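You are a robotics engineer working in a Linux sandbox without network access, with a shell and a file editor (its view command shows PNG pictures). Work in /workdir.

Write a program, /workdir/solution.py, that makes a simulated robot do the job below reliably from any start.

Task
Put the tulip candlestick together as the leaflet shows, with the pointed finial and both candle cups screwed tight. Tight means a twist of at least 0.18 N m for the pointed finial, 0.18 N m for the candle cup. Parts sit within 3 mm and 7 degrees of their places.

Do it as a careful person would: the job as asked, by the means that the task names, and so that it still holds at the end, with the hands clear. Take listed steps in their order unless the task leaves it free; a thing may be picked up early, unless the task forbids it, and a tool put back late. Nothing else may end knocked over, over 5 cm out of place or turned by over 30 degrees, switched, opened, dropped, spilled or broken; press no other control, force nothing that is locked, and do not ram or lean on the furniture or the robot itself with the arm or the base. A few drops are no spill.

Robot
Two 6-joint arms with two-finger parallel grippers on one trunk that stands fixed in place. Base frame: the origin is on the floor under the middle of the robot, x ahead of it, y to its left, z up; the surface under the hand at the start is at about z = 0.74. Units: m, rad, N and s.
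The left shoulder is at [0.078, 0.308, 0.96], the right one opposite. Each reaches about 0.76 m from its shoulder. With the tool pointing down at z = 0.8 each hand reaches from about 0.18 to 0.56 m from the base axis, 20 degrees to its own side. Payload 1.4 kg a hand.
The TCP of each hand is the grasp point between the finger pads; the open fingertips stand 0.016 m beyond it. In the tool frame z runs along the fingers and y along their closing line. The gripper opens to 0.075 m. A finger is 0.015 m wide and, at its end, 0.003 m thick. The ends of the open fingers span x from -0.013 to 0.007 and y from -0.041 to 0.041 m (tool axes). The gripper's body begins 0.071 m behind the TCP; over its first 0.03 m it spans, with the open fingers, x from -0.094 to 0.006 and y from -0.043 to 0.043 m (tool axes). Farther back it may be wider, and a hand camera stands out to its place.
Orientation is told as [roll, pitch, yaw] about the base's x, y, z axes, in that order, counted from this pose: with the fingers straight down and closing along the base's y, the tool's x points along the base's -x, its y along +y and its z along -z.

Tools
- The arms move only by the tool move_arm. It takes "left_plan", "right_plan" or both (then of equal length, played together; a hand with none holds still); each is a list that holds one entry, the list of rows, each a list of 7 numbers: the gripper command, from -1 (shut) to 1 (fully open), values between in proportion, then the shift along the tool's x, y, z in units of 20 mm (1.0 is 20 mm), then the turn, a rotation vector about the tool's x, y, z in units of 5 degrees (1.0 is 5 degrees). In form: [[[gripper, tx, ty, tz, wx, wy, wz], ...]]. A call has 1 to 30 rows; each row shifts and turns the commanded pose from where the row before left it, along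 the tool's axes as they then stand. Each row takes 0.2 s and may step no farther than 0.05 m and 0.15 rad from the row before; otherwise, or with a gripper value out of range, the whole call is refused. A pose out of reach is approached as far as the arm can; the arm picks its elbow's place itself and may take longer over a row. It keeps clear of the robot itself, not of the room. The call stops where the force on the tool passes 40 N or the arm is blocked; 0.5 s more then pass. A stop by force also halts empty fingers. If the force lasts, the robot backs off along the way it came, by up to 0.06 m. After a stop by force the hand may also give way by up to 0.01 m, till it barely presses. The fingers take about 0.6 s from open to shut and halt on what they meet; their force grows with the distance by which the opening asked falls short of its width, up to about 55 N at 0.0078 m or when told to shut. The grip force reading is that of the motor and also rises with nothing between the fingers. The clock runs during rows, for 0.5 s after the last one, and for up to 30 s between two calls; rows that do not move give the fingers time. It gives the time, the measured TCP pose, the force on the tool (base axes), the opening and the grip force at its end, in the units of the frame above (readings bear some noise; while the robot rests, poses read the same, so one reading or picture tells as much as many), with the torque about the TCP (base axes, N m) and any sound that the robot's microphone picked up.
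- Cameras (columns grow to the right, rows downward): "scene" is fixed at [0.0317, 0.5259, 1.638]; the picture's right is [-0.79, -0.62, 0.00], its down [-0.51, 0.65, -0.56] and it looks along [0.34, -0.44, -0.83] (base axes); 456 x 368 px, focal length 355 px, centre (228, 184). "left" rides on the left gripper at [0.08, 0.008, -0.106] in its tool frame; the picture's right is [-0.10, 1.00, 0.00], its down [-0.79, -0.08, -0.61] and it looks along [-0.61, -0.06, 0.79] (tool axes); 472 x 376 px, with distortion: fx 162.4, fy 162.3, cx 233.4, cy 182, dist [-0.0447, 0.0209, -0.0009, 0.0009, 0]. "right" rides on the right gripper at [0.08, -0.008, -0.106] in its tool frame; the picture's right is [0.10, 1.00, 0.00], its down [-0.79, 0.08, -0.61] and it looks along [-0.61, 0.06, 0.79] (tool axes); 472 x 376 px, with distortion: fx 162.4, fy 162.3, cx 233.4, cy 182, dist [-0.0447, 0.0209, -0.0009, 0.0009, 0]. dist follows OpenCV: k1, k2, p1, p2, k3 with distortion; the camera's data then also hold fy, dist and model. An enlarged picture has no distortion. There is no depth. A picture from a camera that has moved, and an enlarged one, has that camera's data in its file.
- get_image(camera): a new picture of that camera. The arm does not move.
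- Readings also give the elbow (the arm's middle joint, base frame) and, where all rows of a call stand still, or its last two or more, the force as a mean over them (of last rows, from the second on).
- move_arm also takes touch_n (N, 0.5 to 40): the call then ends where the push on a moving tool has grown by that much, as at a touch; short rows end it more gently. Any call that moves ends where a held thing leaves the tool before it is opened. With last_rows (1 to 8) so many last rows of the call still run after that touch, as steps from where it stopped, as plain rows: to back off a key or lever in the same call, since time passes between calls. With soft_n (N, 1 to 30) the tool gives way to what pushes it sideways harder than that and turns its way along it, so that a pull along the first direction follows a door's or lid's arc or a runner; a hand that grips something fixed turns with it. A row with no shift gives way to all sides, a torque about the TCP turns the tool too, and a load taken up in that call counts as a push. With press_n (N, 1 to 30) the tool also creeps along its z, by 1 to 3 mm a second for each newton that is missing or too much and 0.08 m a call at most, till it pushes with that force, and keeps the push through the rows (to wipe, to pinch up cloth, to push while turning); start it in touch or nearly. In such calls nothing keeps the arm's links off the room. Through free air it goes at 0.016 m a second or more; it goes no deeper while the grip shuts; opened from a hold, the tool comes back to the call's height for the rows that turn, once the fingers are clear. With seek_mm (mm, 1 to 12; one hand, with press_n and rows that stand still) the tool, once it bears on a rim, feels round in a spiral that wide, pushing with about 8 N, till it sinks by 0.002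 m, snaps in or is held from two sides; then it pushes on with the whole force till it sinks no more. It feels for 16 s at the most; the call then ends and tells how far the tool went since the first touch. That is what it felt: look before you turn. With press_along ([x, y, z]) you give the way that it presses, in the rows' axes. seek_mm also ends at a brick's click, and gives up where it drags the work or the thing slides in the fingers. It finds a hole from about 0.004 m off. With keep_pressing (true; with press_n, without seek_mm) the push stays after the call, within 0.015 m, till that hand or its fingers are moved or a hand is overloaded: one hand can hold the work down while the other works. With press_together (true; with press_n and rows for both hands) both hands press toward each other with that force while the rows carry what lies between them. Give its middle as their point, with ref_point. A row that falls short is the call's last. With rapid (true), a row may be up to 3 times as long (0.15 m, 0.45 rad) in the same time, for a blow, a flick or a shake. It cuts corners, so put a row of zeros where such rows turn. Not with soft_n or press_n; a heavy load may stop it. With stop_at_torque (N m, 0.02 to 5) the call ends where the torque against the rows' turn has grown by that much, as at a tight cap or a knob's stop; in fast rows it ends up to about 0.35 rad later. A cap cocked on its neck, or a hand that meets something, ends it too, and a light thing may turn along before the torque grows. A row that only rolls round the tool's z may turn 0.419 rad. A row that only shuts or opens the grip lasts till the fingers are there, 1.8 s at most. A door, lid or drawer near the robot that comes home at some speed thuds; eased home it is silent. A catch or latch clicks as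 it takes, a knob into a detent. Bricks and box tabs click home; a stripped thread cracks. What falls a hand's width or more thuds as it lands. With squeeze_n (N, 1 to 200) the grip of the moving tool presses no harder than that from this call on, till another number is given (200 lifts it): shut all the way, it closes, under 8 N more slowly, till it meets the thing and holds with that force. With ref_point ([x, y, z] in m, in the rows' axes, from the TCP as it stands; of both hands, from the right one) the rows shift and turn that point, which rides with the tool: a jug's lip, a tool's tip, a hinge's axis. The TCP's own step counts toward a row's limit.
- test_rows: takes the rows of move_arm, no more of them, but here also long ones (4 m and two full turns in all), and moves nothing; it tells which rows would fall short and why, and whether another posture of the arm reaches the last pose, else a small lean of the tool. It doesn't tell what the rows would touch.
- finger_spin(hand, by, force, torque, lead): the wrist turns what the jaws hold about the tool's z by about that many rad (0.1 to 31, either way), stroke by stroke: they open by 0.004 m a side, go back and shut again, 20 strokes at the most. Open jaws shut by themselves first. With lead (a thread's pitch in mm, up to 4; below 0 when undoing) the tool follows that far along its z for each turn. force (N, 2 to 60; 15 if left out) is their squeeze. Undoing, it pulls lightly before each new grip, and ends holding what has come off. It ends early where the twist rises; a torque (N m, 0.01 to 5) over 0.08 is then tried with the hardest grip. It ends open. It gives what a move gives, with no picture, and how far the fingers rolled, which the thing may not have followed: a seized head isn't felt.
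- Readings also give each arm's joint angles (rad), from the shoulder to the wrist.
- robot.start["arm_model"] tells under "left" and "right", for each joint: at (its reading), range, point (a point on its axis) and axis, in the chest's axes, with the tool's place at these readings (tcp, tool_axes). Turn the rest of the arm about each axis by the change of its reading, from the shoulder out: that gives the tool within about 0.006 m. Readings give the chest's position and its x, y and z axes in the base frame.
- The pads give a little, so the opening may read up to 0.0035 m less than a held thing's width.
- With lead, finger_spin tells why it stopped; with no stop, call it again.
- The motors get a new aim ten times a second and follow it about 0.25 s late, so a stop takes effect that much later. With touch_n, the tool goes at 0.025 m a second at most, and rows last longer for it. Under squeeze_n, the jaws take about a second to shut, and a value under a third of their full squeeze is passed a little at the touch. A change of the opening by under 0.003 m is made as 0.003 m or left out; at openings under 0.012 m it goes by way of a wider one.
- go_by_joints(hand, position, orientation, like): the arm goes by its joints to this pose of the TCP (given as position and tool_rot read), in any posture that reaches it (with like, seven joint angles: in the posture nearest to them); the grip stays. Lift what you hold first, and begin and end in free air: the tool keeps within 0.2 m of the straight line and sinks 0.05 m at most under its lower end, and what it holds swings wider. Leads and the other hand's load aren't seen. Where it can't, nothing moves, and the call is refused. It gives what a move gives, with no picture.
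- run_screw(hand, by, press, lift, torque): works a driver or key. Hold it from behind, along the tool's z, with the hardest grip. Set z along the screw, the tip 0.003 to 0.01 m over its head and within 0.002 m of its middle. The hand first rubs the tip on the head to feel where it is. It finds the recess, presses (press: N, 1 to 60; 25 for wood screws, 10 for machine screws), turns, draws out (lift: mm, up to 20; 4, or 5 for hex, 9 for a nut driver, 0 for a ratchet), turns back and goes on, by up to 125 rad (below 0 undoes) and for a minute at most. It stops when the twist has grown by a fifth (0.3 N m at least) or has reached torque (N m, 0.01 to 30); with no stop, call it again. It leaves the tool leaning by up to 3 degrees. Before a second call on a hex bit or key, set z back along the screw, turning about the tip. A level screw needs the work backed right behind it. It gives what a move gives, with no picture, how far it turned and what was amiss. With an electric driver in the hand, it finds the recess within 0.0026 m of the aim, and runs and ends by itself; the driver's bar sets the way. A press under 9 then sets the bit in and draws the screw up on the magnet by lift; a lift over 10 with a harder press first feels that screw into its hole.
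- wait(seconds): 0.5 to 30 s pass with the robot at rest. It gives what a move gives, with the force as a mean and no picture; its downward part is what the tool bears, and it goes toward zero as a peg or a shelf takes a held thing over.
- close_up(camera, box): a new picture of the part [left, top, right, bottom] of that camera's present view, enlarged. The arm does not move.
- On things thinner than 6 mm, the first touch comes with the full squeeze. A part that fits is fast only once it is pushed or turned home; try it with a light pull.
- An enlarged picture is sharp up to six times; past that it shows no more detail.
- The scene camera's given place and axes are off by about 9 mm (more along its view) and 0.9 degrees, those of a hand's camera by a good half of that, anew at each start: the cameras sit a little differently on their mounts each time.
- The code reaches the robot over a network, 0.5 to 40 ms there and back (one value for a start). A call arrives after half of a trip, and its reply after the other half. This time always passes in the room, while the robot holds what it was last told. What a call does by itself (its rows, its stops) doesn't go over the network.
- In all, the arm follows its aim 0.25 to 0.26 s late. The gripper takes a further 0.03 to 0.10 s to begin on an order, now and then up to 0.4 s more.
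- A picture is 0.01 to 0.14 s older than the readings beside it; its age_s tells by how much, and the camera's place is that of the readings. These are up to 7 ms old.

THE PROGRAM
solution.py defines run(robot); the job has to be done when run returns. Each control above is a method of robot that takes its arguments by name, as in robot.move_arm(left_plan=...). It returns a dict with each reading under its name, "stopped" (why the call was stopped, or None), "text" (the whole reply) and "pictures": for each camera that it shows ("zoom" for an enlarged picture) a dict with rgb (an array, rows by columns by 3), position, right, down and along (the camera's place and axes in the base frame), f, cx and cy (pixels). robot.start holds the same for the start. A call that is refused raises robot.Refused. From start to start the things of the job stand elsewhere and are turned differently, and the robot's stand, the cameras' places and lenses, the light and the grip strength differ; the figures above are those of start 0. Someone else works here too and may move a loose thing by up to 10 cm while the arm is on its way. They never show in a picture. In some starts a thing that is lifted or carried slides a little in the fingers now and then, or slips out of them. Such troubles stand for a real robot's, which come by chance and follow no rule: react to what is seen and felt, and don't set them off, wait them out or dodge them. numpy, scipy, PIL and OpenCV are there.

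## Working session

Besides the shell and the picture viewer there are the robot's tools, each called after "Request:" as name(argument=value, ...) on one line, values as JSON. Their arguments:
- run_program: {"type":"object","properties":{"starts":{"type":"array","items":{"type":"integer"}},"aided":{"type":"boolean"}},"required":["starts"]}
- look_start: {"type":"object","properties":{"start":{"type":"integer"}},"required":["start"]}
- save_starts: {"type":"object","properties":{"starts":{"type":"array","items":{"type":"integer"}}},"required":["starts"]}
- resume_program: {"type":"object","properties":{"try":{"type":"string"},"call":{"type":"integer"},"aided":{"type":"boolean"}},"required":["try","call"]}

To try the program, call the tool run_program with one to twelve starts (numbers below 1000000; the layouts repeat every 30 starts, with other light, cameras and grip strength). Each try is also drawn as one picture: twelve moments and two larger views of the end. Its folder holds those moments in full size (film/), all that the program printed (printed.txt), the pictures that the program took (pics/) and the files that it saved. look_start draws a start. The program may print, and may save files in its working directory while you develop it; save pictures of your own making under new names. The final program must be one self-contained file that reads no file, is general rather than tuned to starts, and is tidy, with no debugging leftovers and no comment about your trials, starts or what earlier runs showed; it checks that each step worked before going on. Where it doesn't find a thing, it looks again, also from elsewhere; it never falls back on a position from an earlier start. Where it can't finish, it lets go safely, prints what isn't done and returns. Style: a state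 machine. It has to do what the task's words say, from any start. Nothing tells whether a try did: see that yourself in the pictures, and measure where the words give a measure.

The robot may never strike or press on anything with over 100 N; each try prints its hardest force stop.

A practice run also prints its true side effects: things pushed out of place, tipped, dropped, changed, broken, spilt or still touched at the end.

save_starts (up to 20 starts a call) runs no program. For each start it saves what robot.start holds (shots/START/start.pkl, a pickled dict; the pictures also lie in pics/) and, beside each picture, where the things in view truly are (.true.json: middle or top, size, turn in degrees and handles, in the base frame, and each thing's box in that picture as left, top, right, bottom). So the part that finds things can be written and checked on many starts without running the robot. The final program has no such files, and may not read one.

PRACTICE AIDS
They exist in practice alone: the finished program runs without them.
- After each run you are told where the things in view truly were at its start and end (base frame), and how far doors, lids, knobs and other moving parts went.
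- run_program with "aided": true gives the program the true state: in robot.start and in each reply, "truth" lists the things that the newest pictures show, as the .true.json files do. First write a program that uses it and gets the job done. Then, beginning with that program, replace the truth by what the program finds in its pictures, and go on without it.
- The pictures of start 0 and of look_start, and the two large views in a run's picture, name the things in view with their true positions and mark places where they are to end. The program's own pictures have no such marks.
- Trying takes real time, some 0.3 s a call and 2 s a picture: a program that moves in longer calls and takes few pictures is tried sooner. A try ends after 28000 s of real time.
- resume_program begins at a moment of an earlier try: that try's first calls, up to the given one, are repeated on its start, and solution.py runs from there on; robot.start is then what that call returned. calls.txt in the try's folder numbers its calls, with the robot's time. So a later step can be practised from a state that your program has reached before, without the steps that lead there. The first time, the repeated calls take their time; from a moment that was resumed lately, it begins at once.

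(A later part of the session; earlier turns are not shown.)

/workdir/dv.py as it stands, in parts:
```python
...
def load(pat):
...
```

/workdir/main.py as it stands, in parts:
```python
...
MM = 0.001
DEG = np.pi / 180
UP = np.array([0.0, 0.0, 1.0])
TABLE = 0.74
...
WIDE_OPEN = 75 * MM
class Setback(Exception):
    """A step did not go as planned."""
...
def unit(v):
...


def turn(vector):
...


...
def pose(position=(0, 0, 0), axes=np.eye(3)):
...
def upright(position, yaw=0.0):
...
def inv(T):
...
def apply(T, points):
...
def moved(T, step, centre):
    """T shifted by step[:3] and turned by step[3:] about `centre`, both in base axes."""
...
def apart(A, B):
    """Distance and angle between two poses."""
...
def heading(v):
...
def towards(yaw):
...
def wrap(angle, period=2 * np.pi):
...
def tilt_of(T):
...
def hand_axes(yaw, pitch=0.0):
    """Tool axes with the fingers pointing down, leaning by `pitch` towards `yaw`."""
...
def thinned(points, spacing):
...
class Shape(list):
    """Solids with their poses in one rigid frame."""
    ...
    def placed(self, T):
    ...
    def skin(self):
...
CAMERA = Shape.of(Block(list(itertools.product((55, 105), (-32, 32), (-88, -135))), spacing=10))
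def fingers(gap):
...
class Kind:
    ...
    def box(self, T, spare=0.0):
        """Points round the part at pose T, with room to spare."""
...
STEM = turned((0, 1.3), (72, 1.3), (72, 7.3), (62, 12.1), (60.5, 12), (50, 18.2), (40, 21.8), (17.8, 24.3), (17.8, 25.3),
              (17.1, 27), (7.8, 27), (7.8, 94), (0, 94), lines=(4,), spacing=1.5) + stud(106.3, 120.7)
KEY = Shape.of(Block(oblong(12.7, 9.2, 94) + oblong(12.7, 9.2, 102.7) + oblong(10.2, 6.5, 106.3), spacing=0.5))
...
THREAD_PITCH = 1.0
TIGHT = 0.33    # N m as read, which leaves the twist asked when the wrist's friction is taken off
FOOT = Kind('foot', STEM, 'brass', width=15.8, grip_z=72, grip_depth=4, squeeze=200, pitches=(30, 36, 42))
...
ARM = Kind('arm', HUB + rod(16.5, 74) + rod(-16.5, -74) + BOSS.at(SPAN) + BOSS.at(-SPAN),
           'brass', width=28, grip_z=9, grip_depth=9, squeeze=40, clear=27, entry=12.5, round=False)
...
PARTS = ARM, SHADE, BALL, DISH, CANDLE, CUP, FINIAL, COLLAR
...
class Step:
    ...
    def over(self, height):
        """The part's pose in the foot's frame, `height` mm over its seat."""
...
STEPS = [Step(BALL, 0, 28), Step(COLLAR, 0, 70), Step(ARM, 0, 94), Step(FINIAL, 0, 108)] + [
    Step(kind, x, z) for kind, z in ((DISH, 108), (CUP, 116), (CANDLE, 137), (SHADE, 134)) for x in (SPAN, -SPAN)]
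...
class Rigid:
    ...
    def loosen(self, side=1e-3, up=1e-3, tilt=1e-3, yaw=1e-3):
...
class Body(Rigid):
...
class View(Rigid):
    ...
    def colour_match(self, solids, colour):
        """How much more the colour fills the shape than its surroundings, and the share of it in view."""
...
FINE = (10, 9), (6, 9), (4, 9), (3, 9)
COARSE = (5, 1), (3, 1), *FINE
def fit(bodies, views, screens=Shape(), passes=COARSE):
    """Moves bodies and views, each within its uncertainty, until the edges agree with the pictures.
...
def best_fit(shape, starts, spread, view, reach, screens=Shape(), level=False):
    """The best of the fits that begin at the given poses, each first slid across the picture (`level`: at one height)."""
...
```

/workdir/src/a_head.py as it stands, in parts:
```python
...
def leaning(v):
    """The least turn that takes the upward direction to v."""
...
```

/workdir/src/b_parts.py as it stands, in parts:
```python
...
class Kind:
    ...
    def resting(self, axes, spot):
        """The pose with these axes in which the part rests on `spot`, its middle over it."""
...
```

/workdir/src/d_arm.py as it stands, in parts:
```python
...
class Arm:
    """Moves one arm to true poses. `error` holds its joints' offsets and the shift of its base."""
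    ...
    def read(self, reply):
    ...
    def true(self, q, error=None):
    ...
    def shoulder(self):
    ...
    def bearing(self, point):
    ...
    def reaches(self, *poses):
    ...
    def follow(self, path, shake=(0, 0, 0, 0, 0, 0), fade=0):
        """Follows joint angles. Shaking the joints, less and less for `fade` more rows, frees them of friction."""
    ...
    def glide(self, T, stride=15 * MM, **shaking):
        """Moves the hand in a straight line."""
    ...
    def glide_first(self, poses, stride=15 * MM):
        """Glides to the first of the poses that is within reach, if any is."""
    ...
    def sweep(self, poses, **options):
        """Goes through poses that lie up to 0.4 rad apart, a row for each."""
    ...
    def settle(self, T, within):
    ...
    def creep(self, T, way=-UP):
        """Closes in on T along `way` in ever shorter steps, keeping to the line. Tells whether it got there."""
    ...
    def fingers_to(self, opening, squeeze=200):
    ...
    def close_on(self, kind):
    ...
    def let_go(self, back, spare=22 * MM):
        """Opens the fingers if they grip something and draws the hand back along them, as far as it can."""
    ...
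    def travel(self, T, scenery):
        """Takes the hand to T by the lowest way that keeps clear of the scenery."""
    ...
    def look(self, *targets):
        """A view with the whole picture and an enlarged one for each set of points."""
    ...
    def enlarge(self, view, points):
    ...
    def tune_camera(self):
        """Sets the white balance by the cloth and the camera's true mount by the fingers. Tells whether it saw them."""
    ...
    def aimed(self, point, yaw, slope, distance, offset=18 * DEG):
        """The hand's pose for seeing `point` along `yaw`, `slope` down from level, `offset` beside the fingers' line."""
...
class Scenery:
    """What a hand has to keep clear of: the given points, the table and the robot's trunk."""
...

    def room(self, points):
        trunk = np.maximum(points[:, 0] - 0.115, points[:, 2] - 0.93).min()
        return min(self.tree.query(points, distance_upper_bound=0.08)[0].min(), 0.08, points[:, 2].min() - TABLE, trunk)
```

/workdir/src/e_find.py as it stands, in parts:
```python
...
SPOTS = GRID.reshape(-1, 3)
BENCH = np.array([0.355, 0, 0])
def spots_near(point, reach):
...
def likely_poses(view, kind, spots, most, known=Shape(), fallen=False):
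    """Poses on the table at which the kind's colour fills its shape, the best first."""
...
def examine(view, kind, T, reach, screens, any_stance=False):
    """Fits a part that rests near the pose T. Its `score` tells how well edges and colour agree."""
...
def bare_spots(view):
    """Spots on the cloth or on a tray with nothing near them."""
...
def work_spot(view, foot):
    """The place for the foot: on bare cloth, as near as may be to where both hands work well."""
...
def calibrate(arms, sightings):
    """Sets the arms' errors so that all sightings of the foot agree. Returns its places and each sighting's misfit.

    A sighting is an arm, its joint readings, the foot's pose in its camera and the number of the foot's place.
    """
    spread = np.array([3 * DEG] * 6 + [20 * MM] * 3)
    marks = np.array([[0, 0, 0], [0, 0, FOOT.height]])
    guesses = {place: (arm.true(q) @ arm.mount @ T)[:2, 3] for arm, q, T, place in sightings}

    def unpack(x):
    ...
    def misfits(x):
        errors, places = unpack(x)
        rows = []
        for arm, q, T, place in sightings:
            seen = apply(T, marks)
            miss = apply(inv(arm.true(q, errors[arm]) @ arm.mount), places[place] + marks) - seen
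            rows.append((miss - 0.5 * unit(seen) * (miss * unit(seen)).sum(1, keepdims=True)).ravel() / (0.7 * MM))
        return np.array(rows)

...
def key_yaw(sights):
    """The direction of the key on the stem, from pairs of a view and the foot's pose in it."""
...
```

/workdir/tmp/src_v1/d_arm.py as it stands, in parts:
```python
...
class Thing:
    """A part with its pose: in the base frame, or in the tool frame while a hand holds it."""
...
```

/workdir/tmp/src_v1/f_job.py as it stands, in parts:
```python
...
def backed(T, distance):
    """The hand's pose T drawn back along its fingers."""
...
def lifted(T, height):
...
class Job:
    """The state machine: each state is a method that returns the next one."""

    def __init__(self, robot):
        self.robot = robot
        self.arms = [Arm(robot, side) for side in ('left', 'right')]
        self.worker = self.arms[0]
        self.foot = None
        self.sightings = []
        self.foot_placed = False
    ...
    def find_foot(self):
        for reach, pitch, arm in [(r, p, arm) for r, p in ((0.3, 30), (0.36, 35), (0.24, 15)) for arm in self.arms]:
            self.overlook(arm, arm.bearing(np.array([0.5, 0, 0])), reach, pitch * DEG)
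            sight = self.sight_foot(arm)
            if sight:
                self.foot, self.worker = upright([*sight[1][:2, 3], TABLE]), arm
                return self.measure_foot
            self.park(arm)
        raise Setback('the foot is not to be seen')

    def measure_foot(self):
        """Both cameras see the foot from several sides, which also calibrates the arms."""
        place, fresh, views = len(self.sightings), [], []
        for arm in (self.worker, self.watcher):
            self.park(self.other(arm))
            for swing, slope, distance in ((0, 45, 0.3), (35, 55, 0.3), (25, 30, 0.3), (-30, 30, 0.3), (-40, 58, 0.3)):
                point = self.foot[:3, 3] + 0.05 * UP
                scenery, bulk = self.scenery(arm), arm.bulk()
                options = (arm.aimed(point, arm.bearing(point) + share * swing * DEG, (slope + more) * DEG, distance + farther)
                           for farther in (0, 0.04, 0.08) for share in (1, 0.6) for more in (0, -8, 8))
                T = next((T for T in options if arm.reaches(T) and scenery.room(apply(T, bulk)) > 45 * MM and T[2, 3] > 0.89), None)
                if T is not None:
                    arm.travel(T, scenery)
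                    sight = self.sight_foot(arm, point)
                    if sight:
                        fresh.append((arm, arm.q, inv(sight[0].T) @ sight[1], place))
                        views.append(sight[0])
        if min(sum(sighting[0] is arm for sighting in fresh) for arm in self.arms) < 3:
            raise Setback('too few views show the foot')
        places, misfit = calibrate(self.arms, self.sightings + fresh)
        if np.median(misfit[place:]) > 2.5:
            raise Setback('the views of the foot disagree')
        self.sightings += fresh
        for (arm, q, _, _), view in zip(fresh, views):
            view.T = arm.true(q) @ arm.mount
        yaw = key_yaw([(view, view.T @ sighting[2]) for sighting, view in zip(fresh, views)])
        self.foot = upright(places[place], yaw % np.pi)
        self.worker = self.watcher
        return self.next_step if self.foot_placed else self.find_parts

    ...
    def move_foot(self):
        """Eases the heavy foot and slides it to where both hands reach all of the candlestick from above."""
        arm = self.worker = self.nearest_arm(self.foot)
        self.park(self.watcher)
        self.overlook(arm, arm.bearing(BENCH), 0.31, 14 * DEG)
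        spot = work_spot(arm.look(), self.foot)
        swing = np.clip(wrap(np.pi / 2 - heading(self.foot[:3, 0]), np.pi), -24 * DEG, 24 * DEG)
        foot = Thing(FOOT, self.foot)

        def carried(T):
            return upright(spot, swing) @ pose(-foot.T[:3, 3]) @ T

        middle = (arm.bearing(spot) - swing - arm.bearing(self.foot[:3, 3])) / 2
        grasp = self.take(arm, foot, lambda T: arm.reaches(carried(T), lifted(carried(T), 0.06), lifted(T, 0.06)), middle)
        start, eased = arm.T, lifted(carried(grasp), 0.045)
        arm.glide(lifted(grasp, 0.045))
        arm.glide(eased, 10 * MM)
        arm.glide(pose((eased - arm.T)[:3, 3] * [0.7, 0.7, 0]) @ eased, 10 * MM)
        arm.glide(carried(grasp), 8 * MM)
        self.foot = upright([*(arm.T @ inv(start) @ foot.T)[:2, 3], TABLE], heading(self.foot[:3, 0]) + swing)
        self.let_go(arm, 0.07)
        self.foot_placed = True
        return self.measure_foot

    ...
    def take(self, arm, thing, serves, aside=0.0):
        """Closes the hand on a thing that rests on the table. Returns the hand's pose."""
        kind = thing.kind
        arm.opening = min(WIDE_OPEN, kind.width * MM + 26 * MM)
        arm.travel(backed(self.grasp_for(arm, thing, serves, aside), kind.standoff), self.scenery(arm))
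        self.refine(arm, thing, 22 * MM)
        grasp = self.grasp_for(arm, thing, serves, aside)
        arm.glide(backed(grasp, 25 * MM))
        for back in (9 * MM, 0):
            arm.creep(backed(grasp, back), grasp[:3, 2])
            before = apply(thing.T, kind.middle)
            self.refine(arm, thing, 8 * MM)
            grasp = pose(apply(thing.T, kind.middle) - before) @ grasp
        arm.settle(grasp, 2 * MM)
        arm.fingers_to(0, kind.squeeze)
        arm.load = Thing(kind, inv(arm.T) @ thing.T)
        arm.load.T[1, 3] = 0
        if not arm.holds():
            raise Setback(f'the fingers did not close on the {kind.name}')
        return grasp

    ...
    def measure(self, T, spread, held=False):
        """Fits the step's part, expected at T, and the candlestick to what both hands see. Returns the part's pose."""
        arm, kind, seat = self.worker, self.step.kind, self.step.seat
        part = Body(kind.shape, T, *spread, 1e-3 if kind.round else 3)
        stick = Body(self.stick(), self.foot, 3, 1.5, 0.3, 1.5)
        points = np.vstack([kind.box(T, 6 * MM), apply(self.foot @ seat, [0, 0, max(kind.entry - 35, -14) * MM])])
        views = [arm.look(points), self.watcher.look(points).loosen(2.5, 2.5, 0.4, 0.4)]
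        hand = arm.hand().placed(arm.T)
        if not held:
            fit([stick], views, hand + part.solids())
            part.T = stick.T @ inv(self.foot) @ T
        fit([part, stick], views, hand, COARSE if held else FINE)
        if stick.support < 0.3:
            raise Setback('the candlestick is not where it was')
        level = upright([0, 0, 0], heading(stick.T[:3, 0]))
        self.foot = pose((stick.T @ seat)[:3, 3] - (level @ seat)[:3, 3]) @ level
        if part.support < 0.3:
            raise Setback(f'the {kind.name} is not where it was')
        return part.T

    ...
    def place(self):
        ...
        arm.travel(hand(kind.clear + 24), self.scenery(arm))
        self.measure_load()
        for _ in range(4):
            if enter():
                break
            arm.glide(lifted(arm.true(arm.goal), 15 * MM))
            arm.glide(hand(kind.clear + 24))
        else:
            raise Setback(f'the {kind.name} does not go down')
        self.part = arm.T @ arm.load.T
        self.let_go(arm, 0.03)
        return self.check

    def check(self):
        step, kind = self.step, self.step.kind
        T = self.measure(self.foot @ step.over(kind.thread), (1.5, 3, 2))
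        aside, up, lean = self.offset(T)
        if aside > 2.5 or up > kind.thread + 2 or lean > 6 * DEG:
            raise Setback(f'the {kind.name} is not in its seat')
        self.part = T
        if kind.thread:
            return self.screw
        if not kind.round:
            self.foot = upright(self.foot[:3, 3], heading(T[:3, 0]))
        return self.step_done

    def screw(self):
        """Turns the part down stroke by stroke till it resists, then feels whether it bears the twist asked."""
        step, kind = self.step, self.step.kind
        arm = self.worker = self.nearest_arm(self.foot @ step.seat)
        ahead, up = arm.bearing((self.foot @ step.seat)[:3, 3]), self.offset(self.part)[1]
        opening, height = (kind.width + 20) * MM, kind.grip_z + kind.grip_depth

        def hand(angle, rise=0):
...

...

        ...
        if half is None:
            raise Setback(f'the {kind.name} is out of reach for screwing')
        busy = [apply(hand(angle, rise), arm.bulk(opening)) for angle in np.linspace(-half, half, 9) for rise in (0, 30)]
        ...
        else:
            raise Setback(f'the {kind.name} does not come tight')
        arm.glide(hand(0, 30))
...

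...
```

```bash
cd /workdir; rm src/f_job.py; cat > src/f_shop.py <<'P'
# ---------------------------------------------------------------- what is where, and how to handle it

SWINGS = np.array([0, 20, -20, 40, -40, 65, -65, 90, -90, 115, -115]) * DEG


class Workshop:
    """Knows the foot, what is built on it, the loose parts and the steps that are left."""

    def __init__(self, robot):
        self.robot = robot
        self.arms = [Arm(robot, side) for side in ('left', 'right')]
        self.worker = self.arms[0]
        self.foot, self.bare = None, np.zeros((0, 3))
        self.loose, self.built, self.steps = [], [], list(STEPS)
        self.setbacks = 0   # in the present step; a new attempt differs a little from the one before

    @property
    def step(self):
        return self.steps[0]

    @property
    def watcher(self):
        return self.other(self.worker)

    def other(self, arm):
        return self.arms[arm is self.arms[0]]

    def by_distance(self, T):
        return sorted(self.arms, key=lambda arm: arm.distance(T[:3, 3]))

    def missing(self, kind):
        return sum(step.kind is kind for step in self.steps) - sum(thing.kind is kind for thing in self.loose)

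    def stick(self, *without):
        """The shape of what is built, in the foot's frame."""
        return sum((step.solids() for step in self.built if step not in without), STEM + KEY)

    def solids(self, *without):
        things = [thing.solids() for thing in self.loose if thing not in without]
        return sum(things, Shape() if self.foot is None or FOOT in without else self.stick(*without).placed(self.foot))

    def scenery(self, arm, *without, busy=()):
        other, solids = self.other(arm), self.solids(*without)
        return Scenery(apply(other.T, other.bulk()), *[solids.skin()] if solids else [], *busy)

    # -------- places to look from

    def park(self, arm):
        T = pose(arm.shoulder * [1, 1, 0] + [0.25, 0, 1.0], hand_axes(0, 20 * DEG))
        if apart(arm.T, T)[0] > 0.03:
            arm.travel(T, self.scenery(arm))

    def overlook(self, arm, yaw, reach, pitch):
        """Takes the hand high over the table. Tells whether there is room for it there."""
        T = pose(arm.shoulder * [1, 1, 0] + reach * towards(yaw) + UP, hand_axes(yaw, pitch * DEG))
        scenery = self.scenery(arm)
        if not arm.reaches(T) or scenery.room(apply(T, arm.bulk())) < 35 * MM:
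            return False
        arm.travel(T, scenery)
        return True

    def watch(self, arm, point, busy=()):
        """Takes the arm to where its camera sees `point` from the side, clear of the other hand's work."""
        scenery, bulk = self.scenery(arm, busy=busy), arm.bulk()
        swings = np.roll((0, 15, -15, 30, -30), -self.setbacks)
        for distance, slope, swing in itertools.product((0.25, 0.28, 0.31, 0.34, 0.38), (22, 30, 38, 48), swings):
            T = arm.aimed(point, arm.bearing(point) + swing * DEG, slope * DEG, distance)
            if arm.reaches(T) and scenery.room(apply(T, bulk)) > 30 * MM:
                return arm.travel(T, self.scenery(arm))
        raise Setback(f'the {arm.side} hand has no place to watch from')

    # -------- seeing the foot and the loose parts

    def sight_foot(self, arm, guess=None):
        """The foot as an arm that may be badly calibrated sees it: a view and the foot's pose, or None."""
        view, column = arm.look(), sum((step.solids() for step in self.built if step.kind.round and not step.x), STEM)
        spots = SPOTS[np.abs(SPOTS[:, 1]) < 0.25] if guess is None else spots_near(guess, 0.16)
        for T in likely_poses(view, FOOT, spots, 3):
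            ray = T[:3, 3] - view.T[:3, 3]
            close = arm.enlarge(view, FOOT.box(T, 15 * MM))
            body = best_fit(column, [pose(share * ray) @ T for share in np.arange(-0.15, 0.16, 0.05)], (15, 15, 4), close, 30 * MM)
            if fit([body], [close], passes=FINE).support > 0.25:
                close = arm.enlarge(close, apply(body.T, [[0, 0, 0.06], [0, 0, 0.135]]))
                if fit([body], [close], passes=FINE).support > (0.33 if self.built else 0.4):
                    return close, body.T
        return None

    def forget_moved(self, arm, view, things):
        """Forgets those of the things that the view shows to have left their places. Tells whether there were any."""
        count = len(self.loose)
        for thing in list(things):
            match, shown = view.colour_match(thing.solids(), thing.kind.colour)
            if shown > 0.9 and match < 0.2:
                body = examine(arm.enlarge(view, thing.kind.box(thing.T, 15 * MM)), thing.kind, thing.T, 15 * MM, self.solids(thing))
                if body.score < 0.27:
                    self.loose.remove(thing)
        return len(self.loose) < count

    def survey(self, arm, kinds, fallen=False):
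        """Looks at the table for parts of the given kinds that are not accounted for."""
        view = arm.look()
        self.bare = thinned(np.vstack([bare_spots(view), self.bare]), 5 * MM)
        self.forget_moved(arm, view, [thing for thing in self.loose if arm.distance(thing.middle) < 0.55])
        known, found, closes = self.solids(), [], []
        for kind in filter(self.missing, kinds):
            for T in likely_poses(view, kind, spots_near(arm.shoulder, 0.66), self.missing(kind) + 2, known, fallen):
                middle = apply(T, kind.middle)
                close = next((c for at, size, c in closes if np.linalg.norm(at - middle) + kind.size < size + 8 * MM), None)
                if close is None:
                    close = arm.enlarge(view, kind.box(T, 20 * MM))
                    closes.append((middle, kind.size, close))
                found.append((examine(close, kind, T, (18 if fallen else 12) * MM, known, fallen), kind))
        for body, kind in sorted(found, key=lambda pair: -pair[0].score):
            shared = (Scenery(self.solids().skin()).tree.query(body.solids().skin())[0] < 5 * MM).mean()
            if body.score > 0.42 and self.missing(kind) and shared < 0.12:
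                self.loose.append(Thing(kind, body.T))

    def refine(self, arm, thing, reach):
        """Measures a resting thing again from close by. Returns the view."""
        kind = thing.kind
        view = arm.look(kind.box(thing.T, reach))
        body = examine(view, kind, thing.T, reach, self.solids(thing, kind))
        if body.score < 0.36:
            self.loose = [other for other in self.loose if other is not thing]
            raise Setback(f'the {kind.name} is not where it was')
        thing.T = body.T
        return view

    # -------- taking and putting down

    def approaches(self, arm, thing, aside):
        """The hand's yaws and pitches (in degrees) for taking the thing as it rests, the handiest first."""
        kind, ahead, tilt = thing.kind, arm.bearing(thing.middle), tilt_of(thing.T) / DEG
        if not kind.round:
            along = ahead + wrap(heading(thing.T[:3, 0]) - ahead, np.pi)
            return itertools.product((along, along + np.pi), kind.pitches if tilt < 45 else (0, 12, 24, -12))
        if tilt < 15 or tilt > 165:
            return itertools.product(ahead + aside + SWINGS[:9], kind.pitches if tilt < 15 else (44, 36, -34))
        down = heading(-thing.T[:3, 2])
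        pitches = sorted((46, 41, 35, 28, 15, 0, -15, -30), key=lambda pitch: abs(tilt - pitch))
        return [way for pitch in pitches for way in ((down + np.pi, -pitch), (down, pitch))]

    def grasp_for(self, arm, thing, cost, aside=0.0):
        """The best pose from which the arm can take the thing, with its `cost` for what follows and for lack of room."""
        kind = thing.kind
        point, width = kind.grip(thing.T)
        point = apply(thing.T, point) + (0, 1.5, -1.5)[self.setbacks % 3] * MM * UP
        scenery, bulk = self.scenery(arm, thing, kind), (arm.hand(min(WIDE_OPEN, width + 26 * MM)) + CAMERA).skin()
        floor, best = thing.solids().corners()[:, 2].min() + 2 * MM, (np.inf, None)
        for yaw, pitch in self.approaches(arm, thing, aside):
            T = backed(pose(point, hand_axes(yaw, pitch * DEG)), kind.grip_depth * MM)
            rise = max(0, floor - apply(T, bulk)[:, 2].min())
            T = lifted(T, rise)
            way = [T, backed(T, kind.standoff / 2), backed(T, kind.standoff)]
            cramped = 0.7 * max(0, 7 - min(scenery.gap(apply(via, bulk)) for via in way) / MM)
            if rise < 5 * MM and cramped < best[0] and arm.reaches(*way, lifted(T, 0.04), pose(0.012 * towards(arm.bearing(point))) @ T):
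                best = min(best, (cramped + cost(arm, T), T), key=lambda option: option[0])
            if best[0] == 0:
                break
        return best

    def take(self, arm, thing, cost, aside=0.0):
        """Closes the hand on a resting thing. Returns the hand's pose."""
        kind = thing.kind

        def planned():
            T = self.grasp_for(arm, thing, cost, aside)[1]
            if T is None:
                raise Setback(f'the {kind.name} is out of reach')
            return T

        point, width = kind.grip(thing.T)
        arm.opening = min(WIDE_OPEN, width + 26 * MM)
        first = planned()
        arm.travel(backed(first, kind.standoff), self.scenery(arm))
        view = self.refine(arm, thing, 22 * MM)
        neighbours = [other for other in self.loose if other is not thing and apart(other.T, thing.T)[0] < 0.16]
        if self.forget_moved(arm, view, neighbours):
            raise Setback(f'a part next to the {kind.name} has been moved')
        grasp = planned()
        if apart(grasp, first)[1] > 15 * DEG:
            arm.travel(backed(grasp, kind.standoff), self.scenery(arm))
        arm.glide(backed(grasp, 25 * MM))
        for back in (9 * MM, 0):
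            arm.creep(backed(grasp, back), grasp[:3, 2])
            before = apply(thing.T, point)
            self.refine(arm, thing, 8 * MM)
            grasp = pose(apply(thing.T, point) - before) @ grasp
        arm.settle(grasp, 2 * MM)
        arm.close_on(kind)
        if abs(arm.gap - width) > 5 * MM:
            raise Setback(f'the fingers did not close on the {kind.name}')
        held = inv(arm.T) @ thing.T
        arm.load = Thing(kind, pose(-apply(held, point) * [0, 1, 0]) @ held)
        return grasp

    def lift_clear(self, arm):
        """Lifts the load straight up, off the table or off the candlestick."""
        aside, up, _ = self.offset(arm.T @ arm.load.T)
        height = max(40, (self.step.kind.clear + 20 - up) * (aside < 30)) * MM
        arm.glide_first([lifted(arm.true(arm.goal), share * height) for share in (1, 0.7, 0.4)], 10 * MM)

    def rest_for(self, arm, held):
        """The hand's pose for putting a held part down as nearly upright as may be, and the part's tilt; or None."""
        kind, scenery = held.kind, self.scenery(arm)
        bulk, bare = (arm.hand(kind.width * MM + 12 * MM) + CAMERA).skin(), cKDTree(self.bare[:, :2])
        spots = [spot for spot in thinned(self.bare, 0.05) if np.hypot(*(spot - self.foot[:3, 3])[:2]) > 0.17]
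        spots = sorted(spots, key=lambda spot: abs(arm.distance(spot) - 0.28) + 0.1 * abs(arm.bearing(spot)))[:10]
        lean = np.arccos(-held.T[2, 2]) / DEG
        for tilt in (0, kind.rights / 2, kind.rights, *kind.rests, lean):
            for spot, swing in itertools.product(spots, SWINGS):
                outward = arm.bearing(spot)
                axes = hand_axes(outward + swing)
                axes = turn(unit(np.cross(axes @ held.T[:3, 2], UP)) * (lean - tilt) * DEG) @ axes
                rest = kind.resting(axes @ held.T[:3, :3], spot)
                T, corners = rest @ inv(held.T), apply(rest, kind.shape.corners())
                if apply(T, bulk)[:, 2].min() < spot[2] - 1 * MM:
                    break
                handy = tilt <= kind.rights or tilt == lean or rest[:3, 2] @ towards(outward) < -0.3
                if (handy and bare.query(corners[:, :2])[0].max() < 40 * MM and scenery.gap(corners) > 30 * MM
                        and scenery.gap(apply(T, bulk)) > 15 * MM and arm.reaches(T, lifted(T, 0.035), backed(T, 0.04))):
                    return T, tilt
        return None

    # -------- a part and its seat

    def spin_for(self, arm, held):
        """How to turn a part, held in the pose `held`, about its axis so that the arm can seat it; or None."""
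        kind, seat = self.step.kind, self.foot @ self.step.seat
        if -held[2, 2] < np.cos(48 * DEG):
            return None
        ahead = wrap(arm.bearing(seat[:3, 3]) + np.pi / 2 - heading((seat @ inv(held))[:3, 1]))
        spins = ahead + SWINGS if kind.round else [np.round(ahead / np.pi) * np.pi]
        scenery, bulk = Scenery(self.solids().skin()), (arm.hand(kind.width * MM + 15 * MM) + CAMERA).skin()
        best, most = None, 3 * MM
        for spin in spins:
            way = [self.foot @ self.step.over(height) @ upright([0, 0, 0], spin) @ inv(held) for height in (-5, kind.clear + 25)]
            room = min(15 * MM, *[scenery.room(apply(T, bulk[bulk[:, 2] < -20 * MM])) for T in way])
            if room > most + 3 * MM and arm.reaches(*way):
                best, most = spin, room
        return best

    def find_in_hand(self, arm, view):
        """The load as the hand's own camera sees it, allowing for it to have slid or swivelled between the fingers."""
        hand, T = arm.T, arm.T @ arm.load.T
        starts = [moved(T, np.append(np.zeros(3), angle * DEG * hand[:3, 1]), hand[:3, 3]) for angle in range(-32, 33, 8)]
        return best_fit(arm.load.kind.shape, starts, (3, 3, 3, 2), view, 16 * MM, arm.hand().placed(hand))

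    def measure(self, T, spread, held=False):
        """Fits the step's part, expected at T, and the candlestick to what both hands see."""
        arm, kind, seat = self.worker, self.step.kind, self.step.seat
        spread = *spread, 1e-3 if kind.round else 3
        part, stick = Body(kind.shape, T, *spread), Body(self.stick(), self.foot, 3, 1.5, 0.3, 1.5)
        points = np.vstack([kind.box(T, 8 * MM), apply(self.foot @ seat, [0, 0, max(kind.entry - 35, -14) * MM])])
        views = [arm.look(points), self.watcher.look(points).loosen(2.5, 2.5, 0.4, 0.4)]
        hand = arm.hand().placed(arm.T)
        if not held:
            fit([stick], views, hand + part.solids())
            part.T = stick.T @ inv(self.foot) @ T
        fit([part, stick], views, hand, COARSE if held else FINE)
        if held:
            slid = self.find_in_hand(arm, views[0]).loosen(*spread)
            if np.abs(kind.box(slid.T) - kind.box(part.T)).max() > 3 * MM:
                if fit([slid], views, hand + stick.solids()).support > part.support + 0.03:
                    part = fit([slid, stick], views, hand, FINE)
        if stick.support < 0.3:
            raise Setback('the candlestick is not where it was')
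        level = upright([0, 0, 0], heading(stick.T[:3, 0]))
        self.foot = pose((stick.T @ seat)[:3, 3] - (level @ seat)[:3, 3]) @ level
        return part

    def located(self, T, spread, held=False):
        """The pose of the step's part, which has to be near T."""
        part = self.measure(T, spread, held)
        if part.support < 0.3:
            raise Setback(f'the {self.step.kind.name} is not where it was')
        return part.T

    def offset(self, T):
        """How a pose of the step's part lies to its seat: sideways and up in mm, and its lean."""
        local = inv(self.foot @ self.step.seat) @ T
        return np.hypot(*local[:2, 3]) / MM, local[2, 3] / MM, tilt_of(local)

    def seated(self, T):
        aside, up, lean = self.offset(T)
        square = self.step.kind.round or abs(wrap(heading(T[:3, 0]) - heading(self.foot[:3, 0]), np.pi)) < 10 * DEG
        return aside < 2.5 and up < self.step.kind.thread + 2 and lean < 6 * DEG and square

    def measure_load(self):
        arm = self.worker
        T = self.located(arm.T @ arm.load.T, (2.5, 2.5, 2), held=True)
        arm.load.T = inv(arm.T) @ T
        return self.offset(T)

    def height_over_seat(self, guess):
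        return self.offset(self.located(self.foot @ self.step.over(guess), (0.7, 1.5, 1)))[1]

    def find_over_seat(self):
        """The pose of the step's part if it sits in its seat or is caught over it, else None."""
        step, kind = self.step, self.step.kind
        view = self.worker.look(np.vstack([kind.box(self.foot @ step.over(height), 12 * MM) for height in (0, kind.clear)]))
        starts = [self.foot @ step.over(height) @ upright([0, 0, 0], yaw * DEG)
                  for height in np.linspace(0, kind.clear, 4) for yaw in range(0, 1 if kind.round else 180, 6)]
        part = best_fit(kind.shape, starts, (3, 4, 5, 4), view, 8 * MM, self.solids())
        part = self.measure(part.T, (3, 3, 4))
        aside, up, _ = self.offset(part.T)
        return part.T if part.support > 0.35 and up > -2.5 and aside < 20 else None
P
cat > src/g_job.py <<'P'
# ---------------------------------------------------------------- the job

class Job(Workshop):
    """The state machine: each state is a method that returns the next one."""
    PATIENCE, PATIENCE_IN_ALL = 12, 40

    def __init__(self, robot):
        super().__init__(robot)
        self.sightings, self.slides, self.foot_placed, self.all_setbacks = [], 0, False, 0

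    def run(self, state=None):
        state = state or self.prepare
        while state and self.setbacks < self.PATIENCE and self.all_setbacks < self.PATIENCE_IN_ALL:
            state = self.attempt(state)
        self.finish()

    def attempt(self, action):
        try:
            return action()
        except (Setback, self.robot.Refused, ValueError, cv2.error) as trouble:
            self.note(trouble)
            return self.recover

    def note(self, trouble):
        print(f'Setback: {trouble}')
        self.setbacks += 1
        self.all_setbacks += 1

    def finish(self):
        """Leaves the hands empty and clear, and says what is not done."""
        arm = self.worker
        if arm.load and arm.load.kind is not FOOT:
            self.attempt(self.put_down)
        if arm.opening == 0:
            self.attempt(lambda: arm.let_go(0.05))
        for each in (arm, self.watcher):
            self.attempt(lambda: self.park(each))
        print('Not done: ' + ', '.join(step.kind.name for step in self.steps) if self.steps else 'The candlestick is complete.')

    # -------- getting ready

    def prepare(self):
        for arm in self.arms:
            if not any(self.overlook(arm, 0, 0.25, pitch) and arm.tune_camera() for pitch in (20, 5, 35)):
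                raise Setback(f'the {arm.side} camera does not show the fingers')
        return self.find_foot

    def find_foot(self):
        yaw, self.foot = 0 if self.foot is None else heading(self.foot[:3, 0]), self.foot
        for (reach, pitch), arm in itertools.product(((0.3, 30), (0.22, 20), (0.36, 35)), self.arms):
            sight = self.overlook(arm, arm.bearing(np.array([0.5, 0, 0])), reach, pitch) and self.sight_foot(arm)
            if sight:
                self.foot, self.worker = upright([*sight[1][:2, 3], TABLE], yaw), arm
                return self.measure_foot
            self.park(arm)
        raise Setback('the foot is not to be seen')

    def measure_foot(self):
        """Both cameras see the foot from several sides, which also calibrates the arms."""
        place, point, fresh, views = len(self.sightings), self.foot[:3, 3] + 0.05 * UP, [], []
        for arm in (self.worker, self.watcher):
            self.park(self.other(arm))
            for swing, slope in ((0, 45), (35, 55), (25, 30), (-30, 30), (-40, 58)):
                scenery, bulk = self.scenery(arm), arm.bulk()
                options = (arm.aimed(point, arm.bearing(point) + share * swing * DEG, (slope + more) * DEG, distance)
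                           for distance in (0.3, 0.34, 0.38) for share in (1, 0.6) for more in (0, -8, 8))
                T = next((T for T in options if T[2, 3] > 0.89 and arm.reaches(T) and scenery.room(apply(T, bulk)) > 45 * MM), None)
                if T is not None:
                    arm.travel(T, scenery)
                    sight = self.sight_foot(arm, point)
                    if sight:
                        fresh.append((arm, arm.q, inv(sight[0].T) @ sight[1], place))
                        views.append(sight[0])
        if min(sum(sighting[0] is arm for sighting in fresh) for arm in self.arms) < (1 if self.sightings else 3):
            raise Setback('too few views show the foot')
        errors, places, misfit = calibrate(self.arms, self.sightings + fresh)
        if np.median(misfit[place:]) > 2.5:
            raise Setback('the views of the foot disagree')
        self.sightings += fresh
        for arm in self.arms:
            arm.error = errors[arm]
        yaw = heading(self.foot[:3, 0])
        if any(step.kind is ARM for step in self.steps):
            for (arm, q, _, _), view in zip(fresh, views):
                view.T = arm.true(q) @ arm.mount
            yaw = key_yaw([(view, view.T @ sighting[2]) for sighting, view in zip(fresh, views)]) % np.pi
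        self.foot, self.worker = upright(places[place], yaw), self.watcher
        return self.review if self.foot_placed else self.find_parts

    def find_parts(self):
        for arm, (reach, pitch) in itertools.product(self.arms, ((0.28, 10), (0.36, 14), (0.22, 5))):
            kinds = [kind for kind in PARTS if kind.side == arm.side and self.missing(kind)]
            if kinds:
                self.park(self.other(arm))
                if self.overlook(arm, 0, reach, pitch):
                    self.survey(arm, kinds)
        return self.move_foot

    def move_foot(self):
        """Eases the heavy foot and slides it to where both hands reach all of the candlestick from above."""
        foot = Thing(FOOT, self.foot)
        swing = wrap(np.pi / 2 - heading(self.foot[:3, 0]), np.pi)
        if self.slides == 3 or np.hypot(*(foot.middle - BENCH)[:2]) < 30 * MM and abs(swing) < 30 * DEG:
            self.foot_placed = True
            return self.next_step
        arm = self.worker = self.by_distance(self.foot)[self.slides == 2]
        self.slides += 1
        self.park(self.watcher)
        self.overlook(arm, arm.bearing(BENCH), 0.31, 14)
        spot, swing = work_spot(arm.look(), self.foot), np.clip(swing, -24 * DEG, 24 * DEG)

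        def carried(T):
            return upright(spot, swing) @ pose(-foot.T[:3, 3]) @ T

        def cost(arm, T):
            return 0 if arm.reaches(carried(T), lifted(carried(T), 0.06), lifted(T, 0.06)) else np.inf

        grasp = self.take(arm, foot, cost, (arm.bearing(spot) - swing - arm.bearing(foot.middle)) / 2)
        start, eased = arm.T, lifted(carried(grasp), 0.045)
        arm.glide(lifted(grasp, 0.045))
        arm.glide(eased, 10 * MM)
        arm.glide(pose((eased - arm.T)[:3, 3] * [0.7, 0.7, 0]) @ eased, 10 * MM)
        arm.glide(carried(grasp), 8 * MM)
        self.foot = upright([*(arm.T @ inv(start) @ foot.T)[:2, 3], TABLE], heading(self.foot[:3, 0]) + swing)
        arm.let_go(0.07)
        return self.measure_foot

    # -------- one step of the leaflet

    def next_step(self):
        if not self.steps:
            return self.review
        return self.search if self.missing(self.step.kind) else self.fetch

    def fetch(self):
        kind = self.step.kind
        thing = min((thing for thing in self.loose if thing.kind is kind), key=lambda thing: thing.middle[0])
        if kind.reversible and thing.T[2, 2] - 0.2 * thing.T[0, 2] < 0:
            thing.T = thing.T @ pose(2 * kind.middle, turn([np.pi, 0, 0]))

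        def cost(arm, T):
            """Nothing if the part can go straight to its seat, more if it has to be stood up first."""
            held = Thing(kind, inv(T) @ thing.T)
            if self.spin_for(arm, held.T) is not None:
                return 0
            rest = self.rest_for(arm, held)
            return np.inf if rest is None else 1 + rest[1] / 90 + 2 * (rest[1] > kind.rights)

        near, far = self.by_distance(thing.T)
        price = self.grasp_for(near, thing, cost)[0]
        arm = self.worker = far if price > 0 and self.grasp_for(far, thing, cost)[0] < price else near
        self.steps.sort(key=lambda step: -arm.distance((self.foot @ step.seat)[:3, 3]) * (step.kind is kind))
        if apart(self.watcher.T, thing.T)[0] < 0.3:
            self.park(self.watcher)
        self.take(arm, thing, cost)
        self.loose.remove(thing)
        self.lift_clear(arm)
        return self.place

    def place(self):
        arm, step, kind = self.worker, self.step, self.step.kind
        spin = self.spin_for(arm, arm.load.T)
        if spin is None:
            self.note(f'the {kind.name} has to be taken anew')
            return self.put_down

        def hand(height):
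            return self.foot @ step.over(height) @ upright([0, 0, 0], spin) @ inv(arm.load.T)

        def enter():
            for height in [kind.clear + 6] * (kind.clear > kind.entry + 5) + [kind.entry + 7]:
                arm.creep(hand(height))
                aside, _, lean = self.measure_load()
                if aside > 4.5 or lean > 5 * DEG:
                    return False
            arm.creep(hand(kind.entry + 1))
            if not arm.creep(hand(kind.entry - 4)):
                arm.follow([arm.goal], arm.SHAKE, 8)
            arm.glide(hand(kind.thread - 3), 5 * MM, shake=arm.SHAKE / 2, fade=2)
            return self.measure_load()[1] < kind.thread + 2

        busy = [apply(hand(height), arm.bulk(WIDE_OPEN)) for height in (0, kind.clear / 2, kind.clear + 20)]
        self.watch(self.watcher, (self.foot @ step.over(kind.entry))[:3, 3], busy)
        arm.travel(hand(kind.clear + 24), self.scenery(arm))
        self.measure_load()
        for _ in range(4):
            if enter():
                arm.let_go(0.03)
                return self.check
            arm.glide(lifted(arm.true(arm.goal), 15 * MM))
            arm.glide(hand(kind.clear + 24))
        raise Setback(f'the {kind.name} does not go down')

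    def check(self):
        kind = self.step.kind
        T = self.located(self.foot @ self.step.over(kind.thread), (1.5, 3, 2))
        if not self.seated(T):
            raise Setback(f'the {kind.name} is not in its seat')
        if not kind.round:
            self.foot = upright(self.foot[:3, 3], heading(T[:3, 0]))
        self.up = self.offset(T)[1]
        return self.screw if kind.thread else self.step_done

    def screw(self):
        """Turns the part down stroke by stroke till it resists, then feels whether it bears the twist asked."""
        step, kind = self.step, self.step.kind
        arm = self.worker = self.by_distance(self.foot @ step.seat)[0]
        ahead, up = arm.bearing((self.foot @ step.seat)[:3, 3]), self.up
        opening, height = (kind.width + 20) * MM, kind.grip_z + kind.grip_depth

        def hand(angle, rise=0):
            return pose((self.foot @ step.over(up + height + rise))[:3, 3], hand_axes(ahead + angle))

        def roll(end, stride, rise=0, **options):
            start = wrap(heading(arm.true(arm.goal)[:3, 1]) - np.pi / 2 - ahead)
            angles = np.linspace(start, end, int(abs(end - start) / stride) + 2)[1:]
            return arm.sweep([hand(angle, rise) for angle in angles], **options)

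        def grip(angle, squeeze):
            nonlocal height
            roll(angle, 0.33)
            for _ in range(3):
                arm.settle(hand(angle), 2 * MM)
                arm.fingers_to(0, squeeze)
                excess = arm.gap / MM - kind.width
                if abs(excess) < 3:
                    return
                arm.fingers_to(opening)
                height += 2.1 * np.sign(excess)
            raise Setback(f'the fingers did not close on the {kind.name}')

        def bears_twist():
            grip(0, 34)
            for angle in np.arange(1, 9) * -2.5 * DEG:
                roll(angle, 1)
                if arm.moment[2] > TIGHT:
                    return True
            return False

        half = next((half for half in np.array([102, 90, 75, 60]) * DEG if arm.reaches(hand(half, 30), hand(0), hand(-half))), None)
        if half is None:
            raise Setback(f'the {kind.name} is out of reach for screwing')
        busy = [apply(hand(angle, rise), arm.bulk(opening)) for angle in np.linspace(-half, half, 9) for rise in (0, 30)]
        self.watch(self.watcher, (self.foot @ step.over(10))[:3, 3], busy)
        arm.opening = opening
        arm.travel(hand(half, 30), self.scenery(arm))
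        arm.creep(hand(half))
        for stroke in range(int(1.4 * kind.thread * np.pi / half) + 4):
            if stroke % 3 == 0:
                up = self.height_over_seat(up)
            idle = stroke >= 3 and up > kind.thread - 0.6
            if idle and stroke % 3 == 0:  # the thread has not caught: a turn back sets the part square on it
                grip(-half, 28)
                roll(half, 0.22, stop_at_torque=0.3)
                arm.fingers_to(opening)
            grip(half, 28)
            free = roll(-half, 0.22 if up > 1.2 else 0.16, -8 * idle, stop_at_torque=0.2)
            arm.fingers_to(opening)
            up = max(0, up - THREAD_PITCH * half / np.pi) if free else self.height_over_seat(up)
            if not free and up < 1.5:
                tight = bears_twist()
                roll(0, 1)
                arm.fingers_to(opening)
                if tight:
                    arm.glide(hand(0, 30))
                    return self.step_done
        raise Setback(f'the {kind.name} does not come tight')

    def step_done(self):
        self.built.append(self.steps.pop(0))
        self.setbacks = 0
        return self.next_step

    # -------- after a setback

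    def recover(self):
        """Goes on with a part that is still in the hand; else clears both hands away."""
        arm = self.worker
        if arm.load and arm.load.kind is not FOOT:
            arm.close_on(arm.load.kind)
            if arm.gap > 5 * MM:
                self.lift_clear(arm)
                return self.place if self.setbacks % 2 else self.put_down
        arm.let_go(0.05)
        for each in (arm, self.watcher):
            each.opening = WIDE_OPEN if each is not arm else each.opening
            self.park(each)
            each.fingers_to(WIDE_OPEN)
        if self.foot is None:
            return self.prepare
        return self.review if self.foot_placed and self.setbacks % 5 else self.find_foot

    def put_down(self):
        """Stands the part in the hand on a bare spot, from where it is taken anew."""
        arm, kind = self.worker, self.worker.load.kind
        seen = self.find_in_hand(arm, arm.look(kind.box(arm.T @ arm.load.T, 15 * MM)))
        if seen.support > 0.35:
            arm.load.T = inv(arm.T) @ seen.T
        rest = self.rest_for(arm, arm.load)
        if rest is None:
            raise Setback(f'there is no place to put the {kind.name} down')
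        T, tilt = rest
        if apart(self.watcher.T, T)[0] < 0.3:
            self.park(self.watcher)
        arm.travel(lifted(T, 0.03), self.scenery(arm))
        arm.creep(lifted(T, -3 * MM))
        left = T @ arm.load.T
        arm.let_go(0.05, 12 * MM)
        self.loose.append(Thing(kind, left if tilt > kind.rights else kind.resting(leaning(left[:3, 2]).T @ left[:3, :3], ground_under(left, kind))))
        return self.recover

    def review(self):
        """Looks at the candlestick from two sides: is all of it there, and does the next part already sit on it?"""
        for arm in (self.watcher, self.worker):
            self.watch(arm, self.foot[:3, 3] + 0.12 * UP)
        points = apply(self.foot, list(itertools.product((-0.12, 0.12), (-0.07, 0.07), (0, 0.23))))
        views = [self.worker.look(points), self.watcher.look(points).loosen(2.5, 2.5, 0.4, 0.4)]
        yaws = [0] if any(step.kind is ARM for step in self.steps) else range(-84, 90, 6)
        stick = best_fit(self.stick(), [self.foot @ upright([0, 0, 0], yaw * DEG) for yaw in yaws], (4, 1.5, 0.3, 3), views[0], 12 * MM, level=True)
        if fit([stick], views).support < 0.3:
            self.note('the candlestick is not where it was')
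            return self.find_foot
        self.foot = upright(stick.T[:3, 3], heading(stick.T[:3, 0]))
        for step in {step.x: step for step in self.built}.values():
            part = Body(step.kind.shape, stick.T @ step.seat, 1, 1, 1)
            if not step.kind.thread and fit([part], views, self.stick(step).placed(stick.T), FINE).support < 0.25:
                self.note(f'a {step.kind.name} has left its seat')
                self.built.remove(step)
                self.steps = sorted(self.steps + [step], key=STEPS.index)
        if not self.steps:
            return None
        for step in [step for step in self.steps if step.kind is self.step.kind and self.missing(step.kind)]:
            self.steps.sort(key=lambda other: other is not step)
            T = self.find_over_seat()
            if T is not None and self.seated(T):
                return self.check
            if T is not None:
                self.loose.append(Thing(step.kind, T))
                break
        return self.next_step

    def search(self):
        """Looks all over the table for the step's part, which may have been moved or have fallen over."""
        kind = self.step.kind
        arms = sorted(self.arms, key=lambda arm: arm.side != kind.side)
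        for (inward, reach, pitch), arm in itertools.product(LOOKOUTS, arms):
            self.park(self.other(arm))
            yaw = (inward + 7 * (self.setbacks % 3 - 1)) * DEG * -np.sign(arm.shoulder[1])
            if self.overlook(arm, yaw, reach, pitch):
                self.survey(arm, sorted(PARTS, key=lambda other: other is not kind), fallen=True)
                if not self.missing(kind):
                    break
        if not any(thing.kind is kind for thing in self.loose):
            raise Setback(f'the {kind.name} is not to be seen')
        return self.fetch


def run(robot):
    Job(robot).run()
P
python3 - <<'P'
def sub(path, old, new, count=1):
    s=open(path).read()
    assert old in s, (path, old)
    open(path,'w').write(s.replace(old,new,count))
sub('src/d_arm.py', """    def room(self, points):
        trunk = np.maximum(points[:, 0] - 0.115, points[:, 2] - 0.93).min()
        return min(self.tree.query(points, distance_upper_bound=0.08)[0].min(), 0.08, points[:, 2].min() - TABLE, trunk)""",
"""    def gap(self, points):
        \"\"\"How far the points are from everything but the table.\"\"\"
        trunk = np.maximum(points[:, 0] - 0.115, points[:, 2] - 0.93).min()
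        return min(self.tree.query(points, distance_upper_bound=0.08)[0].min(), 0.08, trunk)

    def room(self, points):
        return min(self.gap(points), points[:, 2].min() - TABLE)""")
sub('src/e_find.py', '''"""Sets the arms' errors so that all sightings of the foot agree. Returns its places and each sighting's misfit.''',
 '''"""The arms' errors and the foot's places with which all sightings of it agree best, and each sighting's misfit.''')
sub('src/e_find.py', """    errors, places = unpack(x)
    for arm in arms:
        arm.error = errors[arm]
    return places, np.sqrt((misfits(x) ** 2).mean(1))""", """    return *unpack(x), np.sqrt((misfits(x) ** 2).mean(1))""")
sub('src/g_job.py', "        yaw, self.foot = 0 if self.foot is None else heading(self.foot[:3, 0]), self.foot\n", "        yaw = 0 if self.foot is None else heading(self.foot[:3, 0])\n")
sub('src/g_job.py', "            each.opening = WIDE_OPEN if each is not arm else each.opening\n", "")
sub('src/g_job.py', """        left = T @ arm.load.T
        arm.let_go(0.05, 12 * MM)
        self.loose.append(Thing(kind, left if tilt > kind.rights else kind.resting(leaning(left[:3, 2]).T @ left[:3, :3], ground_under(left, kind))))
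        return self.recover
""", """        part = Thing(kind, T @ arm.load.T)
        if tilt <= kind.rights:
            spot = np.array([*part.middle[:2], part.solids().corners()[:, 2].min()])
            part.T = kind.resting(leaning(part.T[:3, 2]).T @ part.T[:3, :3], spot)
        self.loose.append(part)
        arm.let_go(0.05, 12 * MM)
        return self.fetch
""")
sub('src/g_job.py', """    PATIENCE, PATIENCE_IN_ALL = 12, 40
""", """    PATIENCE, PATIENCE_IN_ALL = 12, 40
    LOOKOUTS = (10, 0.26, 8), (45, 0.25, 8), (0, 0.38, 18), (35, 0.42, 25), (70, 0.26, 0), (-20, 0.2, -8)  # inward, reach, pitch
""")
sub('src/g_job.py', "itertools.product(LOOKOUTS, arms)", "itertools.product(self.LOOKOUTS, arms)")
sub('src/g_job.py', "self.sightings, self.slides, self.foot_placed, self.all_setbacks = [], 0, False, 0", "self.sightings, self.slides, self.foot_placed = [], 0, False\n        self.up = self.all_setbacks = 0")
P
./build.sh; wc -l main.py
```

```text
1750 main.py
```

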